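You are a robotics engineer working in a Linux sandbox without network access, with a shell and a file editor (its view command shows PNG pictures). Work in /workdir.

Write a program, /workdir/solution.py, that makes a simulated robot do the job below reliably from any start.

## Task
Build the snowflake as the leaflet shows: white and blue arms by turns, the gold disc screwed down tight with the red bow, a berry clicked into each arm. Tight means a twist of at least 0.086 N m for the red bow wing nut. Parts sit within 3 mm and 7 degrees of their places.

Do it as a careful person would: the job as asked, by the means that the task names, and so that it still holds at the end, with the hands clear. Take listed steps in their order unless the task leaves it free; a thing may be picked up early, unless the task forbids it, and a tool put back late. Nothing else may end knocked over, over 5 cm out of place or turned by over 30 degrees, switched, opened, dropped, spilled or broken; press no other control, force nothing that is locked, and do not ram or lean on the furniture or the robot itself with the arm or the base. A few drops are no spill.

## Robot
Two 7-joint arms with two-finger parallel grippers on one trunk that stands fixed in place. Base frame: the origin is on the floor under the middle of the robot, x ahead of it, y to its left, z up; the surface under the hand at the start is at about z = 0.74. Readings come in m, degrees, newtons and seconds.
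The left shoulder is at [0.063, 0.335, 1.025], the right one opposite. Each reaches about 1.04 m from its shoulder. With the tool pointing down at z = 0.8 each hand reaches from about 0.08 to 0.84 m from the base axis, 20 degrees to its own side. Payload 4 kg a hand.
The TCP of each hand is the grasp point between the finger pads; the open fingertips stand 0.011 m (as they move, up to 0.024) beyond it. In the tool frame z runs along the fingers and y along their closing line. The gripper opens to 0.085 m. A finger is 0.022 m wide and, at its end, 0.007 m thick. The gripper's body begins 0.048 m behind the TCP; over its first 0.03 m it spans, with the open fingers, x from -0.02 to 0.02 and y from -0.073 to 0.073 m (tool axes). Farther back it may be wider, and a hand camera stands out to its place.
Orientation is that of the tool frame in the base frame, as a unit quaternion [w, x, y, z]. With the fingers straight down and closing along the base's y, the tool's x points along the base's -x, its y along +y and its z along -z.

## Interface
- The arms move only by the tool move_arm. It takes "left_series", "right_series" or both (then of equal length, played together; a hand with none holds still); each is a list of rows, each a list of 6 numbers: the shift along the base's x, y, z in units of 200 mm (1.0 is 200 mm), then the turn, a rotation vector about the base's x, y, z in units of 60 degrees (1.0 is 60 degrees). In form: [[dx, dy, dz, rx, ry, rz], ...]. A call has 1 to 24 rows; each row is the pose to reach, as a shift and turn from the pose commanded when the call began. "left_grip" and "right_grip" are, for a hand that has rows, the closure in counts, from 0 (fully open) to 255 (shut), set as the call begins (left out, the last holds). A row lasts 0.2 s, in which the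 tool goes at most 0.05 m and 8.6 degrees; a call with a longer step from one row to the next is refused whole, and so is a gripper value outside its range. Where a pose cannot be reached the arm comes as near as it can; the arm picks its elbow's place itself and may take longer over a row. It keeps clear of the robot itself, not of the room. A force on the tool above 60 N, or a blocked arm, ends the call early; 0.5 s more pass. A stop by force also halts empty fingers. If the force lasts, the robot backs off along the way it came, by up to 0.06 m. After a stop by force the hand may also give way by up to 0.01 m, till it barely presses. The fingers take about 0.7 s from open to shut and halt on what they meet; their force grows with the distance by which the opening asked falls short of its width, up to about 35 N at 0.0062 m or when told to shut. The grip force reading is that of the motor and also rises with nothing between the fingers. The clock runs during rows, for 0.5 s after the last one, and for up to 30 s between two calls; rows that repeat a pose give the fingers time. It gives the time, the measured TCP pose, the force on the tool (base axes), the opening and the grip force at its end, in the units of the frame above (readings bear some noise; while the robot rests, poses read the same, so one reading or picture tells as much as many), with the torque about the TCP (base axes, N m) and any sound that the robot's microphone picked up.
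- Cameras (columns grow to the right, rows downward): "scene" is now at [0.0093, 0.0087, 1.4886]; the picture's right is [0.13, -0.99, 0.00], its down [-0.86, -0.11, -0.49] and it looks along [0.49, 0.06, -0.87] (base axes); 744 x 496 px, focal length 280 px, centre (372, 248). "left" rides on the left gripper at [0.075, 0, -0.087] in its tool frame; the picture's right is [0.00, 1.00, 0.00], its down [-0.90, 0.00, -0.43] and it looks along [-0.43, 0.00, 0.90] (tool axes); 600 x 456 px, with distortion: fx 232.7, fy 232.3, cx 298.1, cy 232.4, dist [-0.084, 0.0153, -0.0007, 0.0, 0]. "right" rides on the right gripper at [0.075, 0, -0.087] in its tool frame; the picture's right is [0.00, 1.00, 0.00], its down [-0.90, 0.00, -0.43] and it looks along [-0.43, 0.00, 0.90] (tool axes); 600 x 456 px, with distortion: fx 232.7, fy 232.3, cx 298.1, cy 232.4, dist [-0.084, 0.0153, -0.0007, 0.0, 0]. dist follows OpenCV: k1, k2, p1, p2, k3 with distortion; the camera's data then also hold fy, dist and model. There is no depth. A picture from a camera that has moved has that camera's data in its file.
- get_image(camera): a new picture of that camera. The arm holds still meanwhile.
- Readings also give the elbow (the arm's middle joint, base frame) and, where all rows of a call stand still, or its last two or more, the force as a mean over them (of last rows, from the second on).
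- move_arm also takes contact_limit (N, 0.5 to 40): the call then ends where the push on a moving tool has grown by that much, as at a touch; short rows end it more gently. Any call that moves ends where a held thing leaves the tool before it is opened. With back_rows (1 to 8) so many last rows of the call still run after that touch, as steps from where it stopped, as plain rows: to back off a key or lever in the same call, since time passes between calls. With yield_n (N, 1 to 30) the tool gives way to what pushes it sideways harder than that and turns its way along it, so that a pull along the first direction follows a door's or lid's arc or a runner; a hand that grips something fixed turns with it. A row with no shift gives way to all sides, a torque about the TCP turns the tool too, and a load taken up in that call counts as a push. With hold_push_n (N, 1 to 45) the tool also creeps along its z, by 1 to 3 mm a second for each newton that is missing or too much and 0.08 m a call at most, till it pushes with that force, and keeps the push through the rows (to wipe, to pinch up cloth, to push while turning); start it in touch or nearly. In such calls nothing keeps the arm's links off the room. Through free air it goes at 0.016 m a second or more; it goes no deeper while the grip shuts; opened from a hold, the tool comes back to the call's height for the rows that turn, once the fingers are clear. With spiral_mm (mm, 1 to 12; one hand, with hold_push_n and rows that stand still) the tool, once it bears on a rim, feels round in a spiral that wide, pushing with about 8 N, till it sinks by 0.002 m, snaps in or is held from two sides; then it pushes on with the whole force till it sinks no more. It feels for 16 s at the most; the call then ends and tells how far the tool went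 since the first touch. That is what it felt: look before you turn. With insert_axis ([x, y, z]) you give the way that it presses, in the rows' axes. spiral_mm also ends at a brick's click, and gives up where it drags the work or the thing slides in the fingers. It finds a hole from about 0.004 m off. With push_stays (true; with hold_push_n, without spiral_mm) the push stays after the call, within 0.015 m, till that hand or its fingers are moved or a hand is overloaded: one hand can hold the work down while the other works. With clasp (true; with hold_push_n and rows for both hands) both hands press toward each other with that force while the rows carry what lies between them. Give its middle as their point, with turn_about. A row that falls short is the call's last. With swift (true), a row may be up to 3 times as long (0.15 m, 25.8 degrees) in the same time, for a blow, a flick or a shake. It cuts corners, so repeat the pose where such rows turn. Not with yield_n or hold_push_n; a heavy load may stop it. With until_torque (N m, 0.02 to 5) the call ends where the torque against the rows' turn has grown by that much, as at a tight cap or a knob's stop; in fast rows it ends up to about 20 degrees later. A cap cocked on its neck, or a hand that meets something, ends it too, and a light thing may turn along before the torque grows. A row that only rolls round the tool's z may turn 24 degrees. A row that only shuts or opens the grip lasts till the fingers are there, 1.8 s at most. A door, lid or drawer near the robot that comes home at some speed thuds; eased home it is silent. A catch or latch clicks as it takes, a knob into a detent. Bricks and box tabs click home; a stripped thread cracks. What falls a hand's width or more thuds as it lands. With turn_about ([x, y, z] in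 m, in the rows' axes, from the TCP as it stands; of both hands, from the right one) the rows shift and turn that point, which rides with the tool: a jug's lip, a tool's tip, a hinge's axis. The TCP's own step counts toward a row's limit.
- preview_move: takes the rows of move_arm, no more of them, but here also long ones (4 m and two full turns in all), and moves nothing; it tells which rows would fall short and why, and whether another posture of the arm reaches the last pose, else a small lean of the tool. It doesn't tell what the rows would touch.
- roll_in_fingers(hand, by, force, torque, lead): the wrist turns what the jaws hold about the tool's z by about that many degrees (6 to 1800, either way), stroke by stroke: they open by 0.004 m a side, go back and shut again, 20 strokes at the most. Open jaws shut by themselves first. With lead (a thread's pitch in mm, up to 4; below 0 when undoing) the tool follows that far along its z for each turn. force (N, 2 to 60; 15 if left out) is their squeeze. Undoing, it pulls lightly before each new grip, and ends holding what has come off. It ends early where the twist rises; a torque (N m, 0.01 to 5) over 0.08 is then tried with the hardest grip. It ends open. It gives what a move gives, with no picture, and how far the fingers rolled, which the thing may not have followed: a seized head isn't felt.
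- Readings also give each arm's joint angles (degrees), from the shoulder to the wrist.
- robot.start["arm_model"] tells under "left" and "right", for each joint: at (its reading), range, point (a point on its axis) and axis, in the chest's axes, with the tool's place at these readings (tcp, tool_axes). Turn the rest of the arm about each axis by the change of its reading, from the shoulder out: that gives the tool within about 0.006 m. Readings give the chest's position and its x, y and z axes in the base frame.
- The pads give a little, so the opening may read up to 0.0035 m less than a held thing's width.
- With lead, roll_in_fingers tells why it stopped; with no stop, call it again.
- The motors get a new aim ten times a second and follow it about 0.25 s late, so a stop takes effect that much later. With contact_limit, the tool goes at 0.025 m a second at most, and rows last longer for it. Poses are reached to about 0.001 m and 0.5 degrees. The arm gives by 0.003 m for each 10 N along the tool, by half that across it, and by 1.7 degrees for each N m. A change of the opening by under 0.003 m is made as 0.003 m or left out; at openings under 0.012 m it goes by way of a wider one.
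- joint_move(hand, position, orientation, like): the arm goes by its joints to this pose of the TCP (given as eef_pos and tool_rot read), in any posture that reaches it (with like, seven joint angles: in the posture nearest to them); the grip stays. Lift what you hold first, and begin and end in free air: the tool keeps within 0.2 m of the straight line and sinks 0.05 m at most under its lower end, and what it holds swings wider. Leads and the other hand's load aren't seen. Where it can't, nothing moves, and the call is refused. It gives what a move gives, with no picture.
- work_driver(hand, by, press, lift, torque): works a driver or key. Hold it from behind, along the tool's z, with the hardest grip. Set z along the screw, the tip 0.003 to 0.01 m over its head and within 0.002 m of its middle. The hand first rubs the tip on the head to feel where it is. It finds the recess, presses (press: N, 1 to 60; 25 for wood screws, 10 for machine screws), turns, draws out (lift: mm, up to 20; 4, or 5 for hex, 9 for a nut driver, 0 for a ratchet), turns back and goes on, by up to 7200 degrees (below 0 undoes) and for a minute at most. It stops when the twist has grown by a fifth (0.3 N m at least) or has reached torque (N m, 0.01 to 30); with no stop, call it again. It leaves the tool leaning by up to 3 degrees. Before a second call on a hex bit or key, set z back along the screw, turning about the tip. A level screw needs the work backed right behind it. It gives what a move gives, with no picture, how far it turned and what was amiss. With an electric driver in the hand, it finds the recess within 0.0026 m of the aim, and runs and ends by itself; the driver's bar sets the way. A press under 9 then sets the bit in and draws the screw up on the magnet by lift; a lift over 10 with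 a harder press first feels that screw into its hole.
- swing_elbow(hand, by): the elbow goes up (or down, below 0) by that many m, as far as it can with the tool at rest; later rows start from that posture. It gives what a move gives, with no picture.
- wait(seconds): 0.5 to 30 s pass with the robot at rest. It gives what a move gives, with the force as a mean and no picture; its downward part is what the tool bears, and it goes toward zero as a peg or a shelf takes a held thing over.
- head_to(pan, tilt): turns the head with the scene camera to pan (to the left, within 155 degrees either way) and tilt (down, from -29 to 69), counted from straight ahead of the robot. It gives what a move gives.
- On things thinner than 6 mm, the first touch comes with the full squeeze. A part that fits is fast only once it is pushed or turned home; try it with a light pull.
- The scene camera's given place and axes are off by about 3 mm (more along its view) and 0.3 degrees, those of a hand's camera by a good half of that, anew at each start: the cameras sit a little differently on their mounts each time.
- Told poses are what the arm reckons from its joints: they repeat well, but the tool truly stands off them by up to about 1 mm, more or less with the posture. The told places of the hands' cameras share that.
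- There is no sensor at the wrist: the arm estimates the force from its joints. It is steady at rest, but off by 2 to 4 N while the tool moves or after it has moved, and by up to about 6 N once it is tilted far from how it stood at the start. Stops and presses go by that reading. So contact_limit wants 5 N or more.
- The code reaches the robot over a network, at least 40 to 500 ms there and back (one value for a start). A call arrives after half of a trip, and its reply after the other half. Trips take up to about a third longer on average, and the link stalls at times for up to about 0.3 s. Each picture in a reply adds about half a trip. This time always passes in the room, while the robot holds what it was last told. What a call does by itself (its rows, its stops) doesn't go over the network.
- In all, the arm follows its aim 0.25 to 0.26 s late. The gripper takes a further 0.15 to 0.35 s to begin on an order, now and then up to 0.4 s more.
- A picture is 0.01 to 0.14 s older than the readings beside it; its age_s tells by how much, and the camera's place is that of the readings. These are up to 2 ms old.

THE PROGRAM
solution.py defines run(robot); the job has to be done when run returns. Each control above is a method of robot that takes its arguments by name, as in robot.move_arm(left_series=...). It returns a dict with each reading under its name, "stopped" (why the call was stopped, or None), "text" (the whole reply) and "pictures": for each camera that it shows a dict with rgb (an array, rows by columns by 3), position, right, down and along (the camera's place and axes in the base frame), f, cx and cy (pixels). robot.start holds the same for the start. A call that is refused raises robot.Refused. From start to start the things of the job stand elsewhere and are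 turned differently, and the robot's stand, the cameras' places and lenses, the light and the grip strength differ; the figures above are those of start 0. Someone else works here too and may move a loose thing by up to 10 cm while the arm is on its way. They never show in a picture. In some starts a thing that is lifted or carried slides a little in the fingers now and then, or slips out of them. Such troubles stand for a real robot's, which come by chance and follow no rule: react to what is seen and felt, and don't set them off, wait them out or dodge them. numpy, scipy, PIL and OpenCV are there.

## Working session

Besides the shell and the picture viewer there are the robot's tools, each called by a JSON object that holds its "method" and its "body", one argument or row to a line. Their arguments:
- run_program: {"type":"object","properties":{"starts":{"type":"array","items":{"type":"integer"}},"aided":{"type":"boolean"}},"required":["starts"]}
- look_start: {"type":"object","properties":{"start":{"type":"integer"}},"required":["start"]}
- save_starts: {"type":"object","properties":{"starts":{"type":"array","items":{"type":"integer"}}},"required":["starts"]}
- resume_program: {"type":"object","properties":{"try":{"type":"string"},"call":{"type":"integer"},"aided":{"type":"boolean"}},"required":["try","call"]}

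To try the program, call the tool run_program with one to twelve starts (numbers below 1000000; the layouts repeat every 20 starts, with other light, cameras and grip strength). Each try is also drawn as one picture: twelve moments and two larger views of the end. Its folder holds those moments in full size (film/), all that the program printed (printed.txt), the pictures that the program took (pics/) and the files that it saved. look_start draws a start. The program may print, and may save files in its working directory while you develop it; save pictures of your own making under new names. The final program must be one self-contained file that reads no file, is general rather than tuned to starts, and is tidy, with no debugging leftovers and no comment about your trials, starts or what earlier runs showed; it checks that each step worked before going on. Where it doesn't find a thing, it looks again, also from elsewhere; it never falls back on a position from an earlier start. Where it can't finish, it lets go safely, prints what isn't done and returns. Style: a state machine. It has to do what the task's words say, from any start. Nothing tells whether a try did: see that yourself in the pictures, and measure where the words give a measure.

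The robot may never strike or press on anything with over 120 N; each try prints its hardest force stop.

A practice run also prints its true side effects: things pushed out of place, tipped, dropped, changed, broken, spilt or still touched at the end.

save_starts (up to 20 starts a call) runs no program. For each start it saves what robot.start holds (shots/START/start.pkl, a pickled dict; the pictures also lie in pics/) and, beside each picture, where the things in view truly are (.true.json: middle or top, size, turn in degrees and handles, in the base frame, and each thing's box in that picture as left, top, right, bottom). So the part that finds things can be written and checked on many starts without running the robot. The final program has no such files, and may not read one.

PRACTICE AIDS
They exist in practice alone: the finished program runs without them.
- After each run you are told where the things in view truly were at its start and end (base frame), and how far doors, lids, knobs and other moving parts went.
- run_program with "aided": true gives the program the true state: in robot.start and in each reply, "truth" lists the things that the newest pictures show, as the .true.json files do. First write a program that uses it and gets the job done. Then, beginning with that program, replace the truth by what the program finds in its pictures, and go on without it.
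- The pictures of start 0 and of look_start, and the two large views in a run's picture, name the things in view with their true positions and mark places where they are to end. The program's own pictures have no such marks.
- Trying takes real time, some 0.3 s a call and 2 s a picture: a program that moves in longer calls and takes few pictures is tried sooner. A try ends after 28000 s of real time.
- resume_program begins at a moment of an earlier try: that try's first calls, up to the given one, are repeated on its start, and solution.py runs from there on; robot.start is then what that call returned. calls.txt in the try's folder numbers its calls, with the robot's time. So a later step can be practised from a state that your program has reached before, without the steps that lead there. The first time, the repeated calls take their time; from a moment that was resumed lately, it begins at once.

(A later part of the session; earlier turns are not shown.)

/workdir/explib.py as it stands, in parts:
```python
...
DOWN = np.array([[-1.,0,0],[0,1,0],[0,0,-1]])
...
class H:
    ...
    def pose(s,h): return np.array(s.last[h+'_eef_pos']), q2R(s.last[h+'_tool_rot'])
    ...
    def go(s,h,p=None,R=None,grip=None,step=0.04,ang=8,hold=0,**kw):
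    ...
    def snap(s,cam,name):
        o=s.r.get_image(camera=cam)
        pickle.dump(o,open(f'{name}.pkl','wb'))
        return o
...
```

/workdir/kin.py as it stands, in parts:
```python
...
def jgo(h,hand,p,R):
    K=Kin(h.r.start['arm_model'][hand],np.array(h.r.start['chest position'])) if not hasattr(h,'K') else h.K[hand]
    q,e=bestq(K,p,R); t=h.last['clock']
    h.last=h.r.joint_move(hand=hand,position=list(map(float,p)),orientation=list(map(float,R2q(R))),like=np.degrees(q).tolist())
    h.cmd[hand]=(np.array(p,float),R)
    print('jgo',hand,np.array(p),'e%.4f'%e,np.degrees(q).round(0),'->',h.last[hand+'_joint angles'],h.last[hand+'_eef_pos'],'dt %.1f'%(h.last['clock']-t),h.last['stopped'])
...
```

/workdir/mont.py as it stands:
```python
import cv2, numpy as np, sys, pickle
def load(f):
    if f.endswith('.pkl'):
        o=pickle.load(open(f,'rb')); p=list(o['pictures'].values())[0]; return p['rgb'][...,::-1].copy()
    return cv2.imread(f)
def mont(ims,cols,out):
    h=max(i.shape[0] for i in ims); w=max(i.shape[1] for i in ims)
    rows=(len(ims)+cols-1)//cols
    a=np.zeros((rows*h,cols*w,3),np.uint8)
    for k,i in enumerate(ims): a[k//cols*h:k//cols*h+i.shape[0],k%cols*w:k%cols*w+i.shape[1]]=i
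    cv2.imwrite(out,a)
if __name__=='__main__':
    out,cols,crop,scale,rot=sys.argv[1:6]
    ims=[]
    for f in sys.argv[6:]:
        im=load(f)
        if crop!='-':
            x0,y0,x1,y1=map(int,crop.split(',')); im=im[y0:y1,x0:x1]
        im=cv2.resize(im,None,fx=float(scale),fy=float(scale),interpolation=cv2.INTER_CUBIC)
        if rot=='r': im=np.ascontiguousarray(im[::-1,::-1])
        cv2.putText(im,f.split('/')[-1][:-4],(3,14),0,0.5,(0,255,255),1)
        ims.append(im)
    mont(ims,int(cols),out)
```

View /workdir/v/a.png

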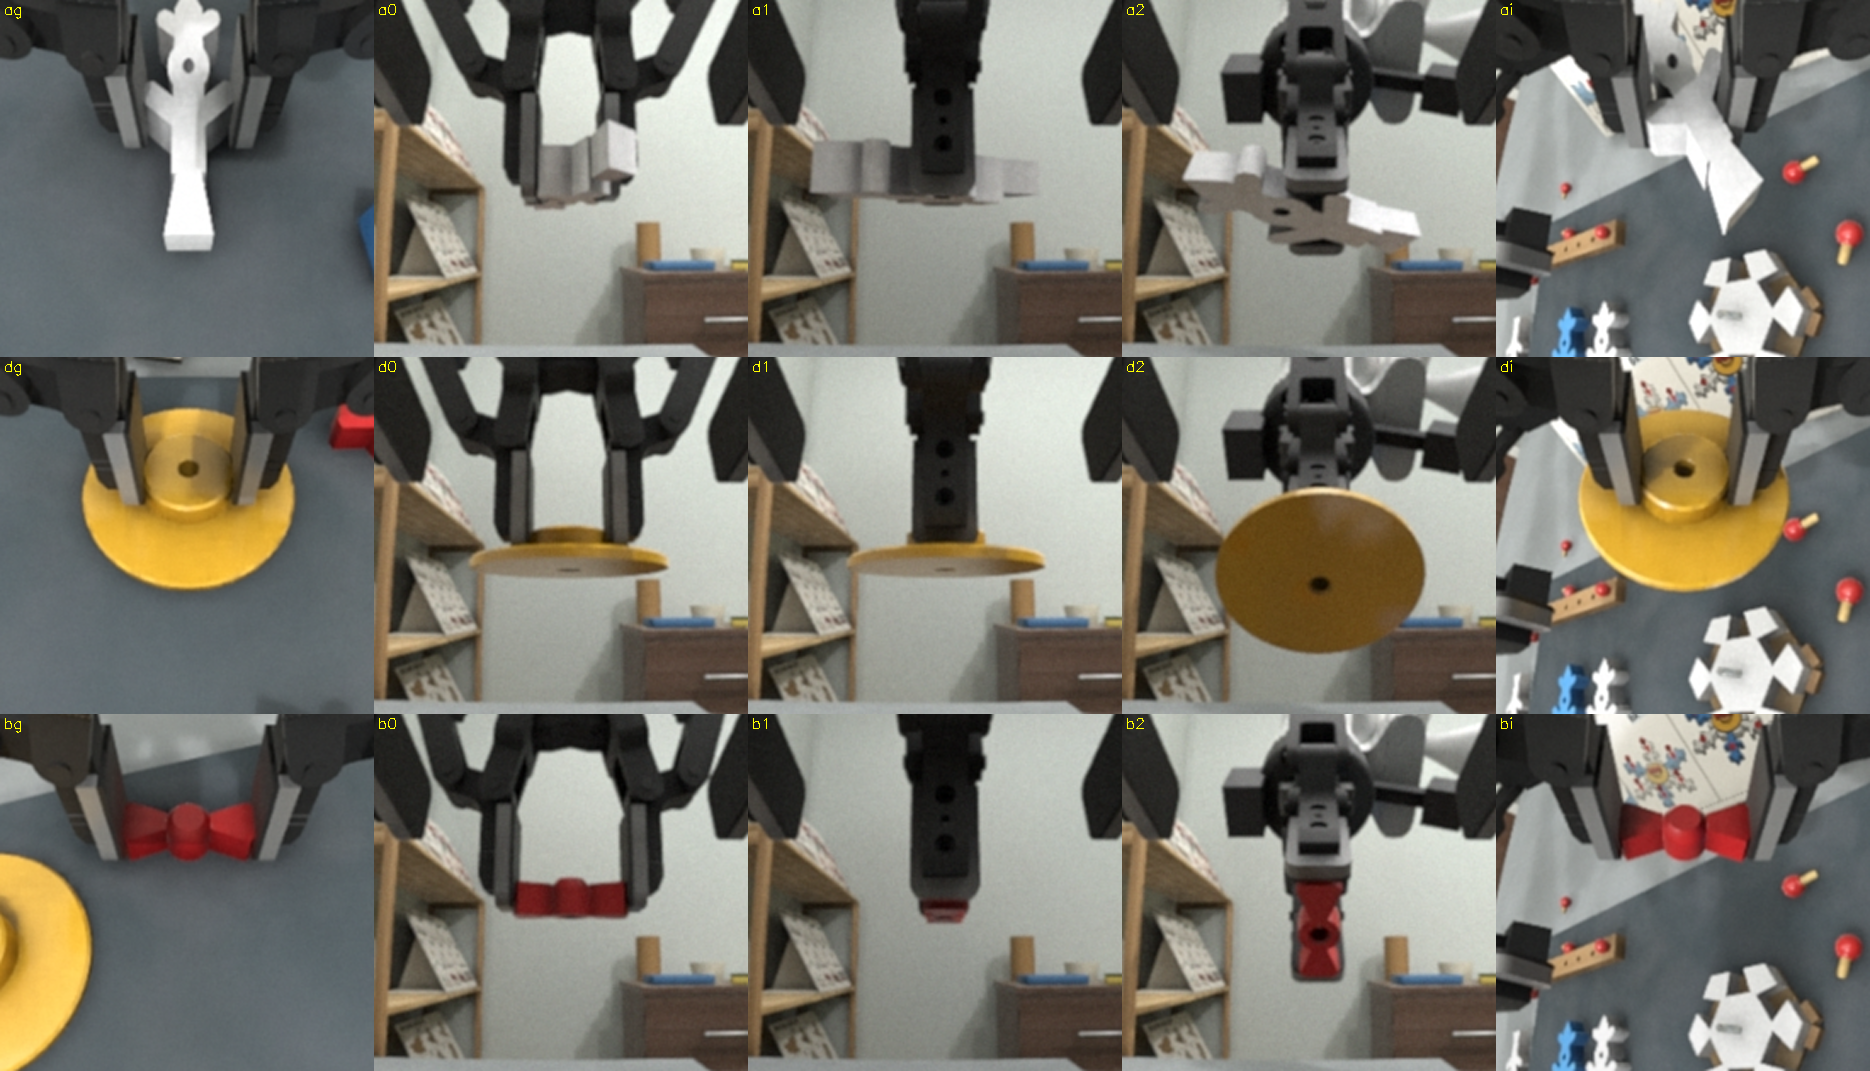

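```bash
cd /workdir; cat > e5.py <<'EOF'
def run(robot):
    h=H(robot)
    jgo(h,'right',[0.3575,-0.235,0.83],DOWN)
    def rep(tag):
        p,R=h.pose('right'); print(tag,'err',((p-h.cmd['right'][0])*1000).round(1),np.degrees(Rot.from_matrix(R@h.cmd['right'][1].T).as_rotvec()).round(2),h.last['right_force'],h.last['right_wrist_torque'],h.last['right_finger_gap'],h.last['right_grip_force'],h.last['clock'])
    rep('start')
    for d in [(0.3,0,0)]*4+[(-0.3,0,0)]*4+[(0,0.3,0)]*3+[(0,-0.3,0)]*3+[(0,0,-1)]*3+[(0,0,-3)]*3+[(0,0,0)]*2+[(0,0,10),(0,0,-10),(0,0,10),(0,0,-10)]:
        h.go('right',h.cmd['right'][0]+np.array(d)/1000); rep(d)
    h.go('right',[0.3575,-0.235,0.773],grip=80,step=0.02,hold=1); rep('down'); h.snap('right','g0')
    for g in (112,121):
        h.go('right',grip=g); rep(g)
    h.snap('right','g1')
    h.go('right',[0.3575,-0.235,0.83]); rep('up'); h.snap('right','g2')
    h.last=robot.wait(seconds=10); rep('wait'); h.snap('right','g3')
    h.go('right',[0.378+0.0692,0,0.83]); h.go('right',[0.378+0.0692,0,0.7925],step=0.02); rep('hover'); h.snap('right','g4')
    h.last=robot.wait(seconds=10); rep('wait'); h.snap('right','g5')
EOF
cat explib.py kin.py e5.py > solution.py
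```

```text
(no output)
```

{"method": "run_program", "body": {
  "starts": [0],
  "aided": true
}}

```text
start 0: the program ran to its end; ended at 66 s after 41 calls; force stops 0; side effects: flake arm is still touched; picture: runs/006_start0/film.png
truly, at the start (base frame, m): white snowflake arm middle [0.359, 0.386, 0.749], turned 97.0 degrees; blue snowflake arm middle [0.36, 0.235, 0.758], turned -90.0 degrees; white snowflake arm middle [0.36, 0.165, 0.758], turned -90.0 degrees; blue snowflake arm middle [0.346, -0.116, 0.758], turned -147.0 degrees; white snowflake arm middle [0.359, -0.235, 0.758], turned -90.0 degrees; blue snowflake arm middle [0.318, -0.333, 0.758], turned -173.0 degrees; gold cover disc middle [0.48, -0.19, 0.756], turned -90.0 degrees; red berry peg middle [0.464, 0.376, 0.746], turned 86.0 degrees; red berry peg middle [0.502, 0.276, 0.757], turned 70.0 degrees; red berry peg middle [0.58, 0.321, 0.746], turned -148.0 degrees; red berry peg middle [0.476, -0.054, 0.757], turned -78.0 degrees; red berry peg middle [0.416, -0.079, 0.757], turned 156.0 degrees; red berry peg middle [0.478, 0.175, 0.765], turned -90.0 degrees; red bow wing nut middle [0.501, -0.264, 0.756], turned 73.0 degrees; snowflake hub middle [0.378, 0.0, 0.769], turned -90.0 degrees; snowflake work board middle [0.388, 0.0, 0.751], turned -90.0 degrees
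truly, at the end (base frame, m): white snowflake arm middle [0.359, 0.386, 0.749], turned 97.0 degrees; blue snowflake arm middle [0.36, 0.235, 0.758], turned -90.0 degrees; white snowflake arm middle [0.36, 0.165, 0.758], turned -90.0 degrees; blue snowflake arm middle [0.346, -0.116, 0.758], turned -147.0 degrees; white snowflake arm middle [0.449, 0.0, 0.777], turned -90.0 degrees; blue snowflake arm middle [0.318, -0.333, 0.758], turned -173.0 degrees; gold cover disc middle [0.48, -0.19, 0.756], turned -90.0 degrees; red berry peg middle [0.464, 0.376, 0.746], turned 86.0 degrees; red berry peg middle [0.502, 0.276, 0.757], turned 70.0 degrees; red berry peg middle [0.58, 0.321, 0.746], turned -148.0 degrees; red berry peg middle [0.476, -0.054, 0.757], turned -78.0 degrees; red berry peg middle [0.416, -0.079, 0.757], turned 156.0 degrees; red berry peg middle [0.478, 0.175, 0.765], turned -90.0 degrees; red bow wing nut middle [0.501, -0.264, 0.756], turned 73.0 degrees; snowflake work board middle [0.388, 0.0, 0.751], turned -90.0 degrees; snowflake hub middle [0.378, 0.0, 0.769], turned -90.0 degrees
0851 0.1 12.9
(0, 0.3, 0) err [ 0.1 -0.4 -0.3] [-0.11 -0.11 -0.34] [0.3, -0.6, 0.4] [0.19, 0.04, -0.04] 0.0851 0.1 13.9
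(0, 0.3, 0) err [-0.1  0.2 -0.1] [-0.11 -0.11 -0.34] [0.1, -1.5, 0.4] [0.3, 0.03, -0.04] 0.0851 0.0 15.0
(0, -0.3, 0) err [ 0.2 -0.4 -0.5] [-0.11 -0.11 -0.34] [-0.5, -1.7, 0.0] [0.3, -0.05, -0.06] 0.0851 0.0 16.1
(0, -0.3, 0) err [ 0.2  0.1 -0.4] [-0.11 -0.11 -0.34] [-0.5, -1.7, -0.2] [0.31, -0.05, -0.07] 0.0851 0.2 17.1
(0, -0.3, 0) err [ 0.2  0.4 -0.4] [-0.11 -0.11 -0.34] [-0.6, -2.0, 0.1] [0.34, -0.06, -0.07] 0.0851 0.1 18.1
(0, 0, -1) err [ 0.1  0.3 -0.3] [-0.11 -0.11 -0.34] [0.5, -0.6, 0.8] [0.09, 0.13, -0.12] 0.0851 0.0 19.2
(0, 0, -1) err [-0.1  0.4 -0.2] [-0.11 -0.11 -0.34] [0.1, 0.4, 0.5] [-0.07, 0.03, -0.11] 0.0851 0.1 20.3
(0, 0, -1) err [-0.2  0.3 -0.3] [-0.11 -0.11 -0.34] [-0.5, -0.8, 0.3] [0.1, -0.03, -0.16] 0.0851 0.1 21.5
(0, 0, -3) err [-0.2  0.2 -0.1] [-0.11 -0.11 -0.34] [0.9, -0.6, 0.7] [0.13, 0.19, -0.14] 0.0851 0.0 22.5
(0, 0, -3) err [-0.2  0.2 -0.1] [-0.11 -0.11 -0.23] [-0.1, -1.1, 1.6] [0.23, 0.04, -0.04] 0.0851 0.1 23.6
(0, 0, -3) err [-0.2  0.2 -0.2] [-0.11 -0.11 -0.23] [0.4, -1.0, 1.4] [0.27, 0.25, -0.01] 0.0851 0.1 24.6
(0, 0, 0) err [-0.2  0.2  0. ] [-0.11 -0.11 -0.34] [0.4, -1.1, 1.4] [0.28, 0.23, -0.01] 0.0851 0.2 25.8
(0, 0, 0) err [-0.3  0.1  0. ] [-0.11 -0.11 -0.34] [0.1, -1.0, 1.4] [0.28, 0.2, -0.01] 0.0851 0.0 26.8
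(0, 0, 10) err [0.5 0.1 0.1] [ 0.   -0.11 -0.34] [0.1, -0.9, -1.0] [0.13, 0.17, -0.1] 0.0851 0.0 27.9
(0, 0, -10) err [-0.3 -0.1  0.3] [-0.11 -0.11 -0.23] [0.3, -0.4, 0.6] [0.11, 0.15, 0.0] 0.0851 0.1 28.9
(0, 0, 10) err [ 0.2 -0.2  0. ] [-0.11 -0.11 -0.34] [0.5, -0.9, 0.0] [0.21, 0.13, -0.02] 0.0851 0.0 30.1
(0, 0, -10) err [-0.1  0.2 -0.3] [-0.11 -0.11 -0.23] [-1.7, 0.2, 1.4] [0.13, -0.2, -0.05] 0.0851 0.1 31.1
down err [-0.3  0.  -0.2] [-0.11 -0.11  0.34] [0.8, 0.0, -0.3] [-0.01, 0.25, -0.05] 0.058 0.1 32.9
112 err [-0.1  0.   0. ] [-0.11 -0.11  0.34] [0.7, 0.1, -0.1] [-0.01, 0.24, -0.04] 0.0484 0.8 34.8
121 err [-0.1  0.1  0.2] [ 0.   -0.11  0.34] [0.4, 0.3, 0.5] [-0.02, 0.23, -0.03] 0.0431 1.2 36.4
up err [-0.3 -0.2  0.6] [-0.11 -0.23  0.23] [0.1, -1.2, -0.6] [0.34, 0.03, -0.06] 0.0431 1.8 38.2
wait err [-0.3 -0.2  0.1] [-0.11 -0.11  0.34] [-0.5, -1.1, 0.6] [0.33, -0.06, -0.06] 0.0431 1.9 49.6
hover err [-0.1 -0.1  0.1] [-0.11 -0.11  0.34] [0.0, -1.6, 0.4] [0.37, 0.04, 0.03] 0.0431 2.3 53.7
wait err [-0.1 -0.1  0.1] [-0.11 -0.11  0.23] [-0.1, -1.7, 0.6] [0.4, 0.03, 0.02] 0.0431 1.9 65.0
```

```bash
cd /workdir; head -22 runs/006_start0/printed.txt | cut -c1-175 ; python3 mont.py v/a.png 3 150,20,450,360 2 r runs/006_start0/g?.pkl
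```

```text
jgo right [ 0.3575 -0.235   0.83  ] e0.0001 [  9.  23. -11. 128.   9.  29. 153.] -> [10.6, 22.7, -8.8, 128.5, 7.1, 29.1, 154.7] [0.357, -0.2349, 0.8296] dt 3.2 None
start err [-0.5  0.1 -0.4] [ 0.   -0.11 -0.34] [0.1, -1.0, 0.2] [0.31, 0.07, -0.03] 0.0851 0.0 3.2
(0.3, 0, 0) err [-0.4  0.3 -0.2] [-0.11 -0.11 -0.34] [0.0, -1.1, 0.2] [0.32, 0.04, -0.03] 0.0851 0.0 4.3
(0.3, 0, 0) err [-0.7  0.3 -0.3] [-0.11 -0.11 -0.34] [0.1, -1.2, 0.3] [0.33, 0.07, -0.03] 0.0851 0.2 5.4
(0.3, 0, 0) err [ 0.1  0.4 -0.2] [-0.11 -0.11 -0.34] [1.2, -1.4, -0.2] [0.29, 0.2, -0.03] 0.0851 0.0 6.5
(0.3, 0, 0) err [-0.2  0.4 -0.1] [-0.11 -0.11 -0.34] [1.0, -1.4, -0.1] [0.29, 0.19, -0.03] 0.0851 0.1 7.5
(-0.3, 0, 0) err [ 0.1  0.4 -0.1] [-0.11 -0.11 -0.34] [1.0, -1.2, 0.3] [0.27, 0.18, -0.03] 0.0851 0.1 8.6
(-0.3, 0, 0) err [ 0.4  0.4 -0.1] [-0.11 -0.11 -0.34] [1.2, -1.5, 0.1] [0.31, 0.21, -0.03] 0.0851 0.0 9.6
(-0.3, 0, 0) err [-0.3  0.2 -0.3] [-0.11 -0.11 -0.34] [0.2, -0.8, 0.2] [0.21, 0.02, -0.04] 0.0851 0.0 10.7
(-0.3, 0, 0) err [ 0.1  0.2 -0.3] [-0.11 -0.11 -0.34] [0.4, -0.6, 0.3] [0.19, 0.05, -0.04] 0.0851 0.1 11.8
(0, 0.3, 0) err [ 0.1 -0.1 -0.3] [-0.11 -0.11 -0.34] [0.3, -0.5, 0.2] [0.17, 0.03, -0.03] 0.0851 0.1 12.9
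(0, 0.3, 0) err [ 0.1 -0.4 -0.3] [-0.11 -0.11 -0.34] [0.3, -0.6, 0.4] [0.19, 0.04, -0.04] 0.0851 0.1 13.9
(0, 0.3, 0) err [-0.1  0.2 -0.1] [-0.11 -0.11 -0.34] [0.1, -1.5, 0.4] [0.3, 0.03, -0.04] 0.0851 0.0 15.0
(0, -0.3, 0) err [ 0.2 -0.4 -0.5] [-0.11 -0.11 -0.34] [-0.5, -1.7, 0.0] [0.3, -0.05, -0.06] 0.0851 0.0 16.1
(0, -0.3, 0) err [ 0.2  0.1 -0.4] [-0.11 -0.11 -0.34] [-0.5, -1.7, -0.2] [0.31, -0.05, -0.07] 0.0851 0.2 17.1
(0, -0.3, 0) err [ 0.2  0.4 -0.4] [-0.11 -0.11 -0.34] [-0.6, -2.0, 0.1] [0.34, -0.06, -0.07] 0.0851 0.1 18.1
(0, 0, -1) err [ 0.1  0.3 -0.3] [-0.11 -0.11 -0.34] [0.5, -0.6, 0.8] [0.09, 0.13, -0.12] 0.0851 0.0 19.2
(0, 0, -1) err [-0.1  0.4 -0.2] [-0.11 -0.11 -0.34] [0.1, 0.4, 0.5] [-0.07, 0.03, -0.11] 0.0851 0.1 20.3
(0, 0, -1) err [-0.2  0.3 -0.3] [-0.11 -0.11 -0.34] [-0.5, -0.8, 0.3] [0.1, -0.03, -0.16] 0.0851 0.1 21.5
(0, 0, -3) err [-0.2  0.2 -0.1] [-0.11 -0.11 -0.34] [0.9, -0.6, 0.7] [0.13, 0.19, -0.14] 0.0851 0.0 22.5
(0, 0, -3) err [-0.2  0.2 -0.1] [-0.11 -0.11 -0.23] [-0.1, -1.1, 1.6] [0.23, 0.04, -0.04] 0.0851 0.1 23.6
(0, 0, -3) err [-0.2  0.2 -0.2] [-0.11 -0.11 -0.23] [0.4, -1.0, 1.4] [0.27, 0.25, -0.01] 0.0851 0.1 24.6
```

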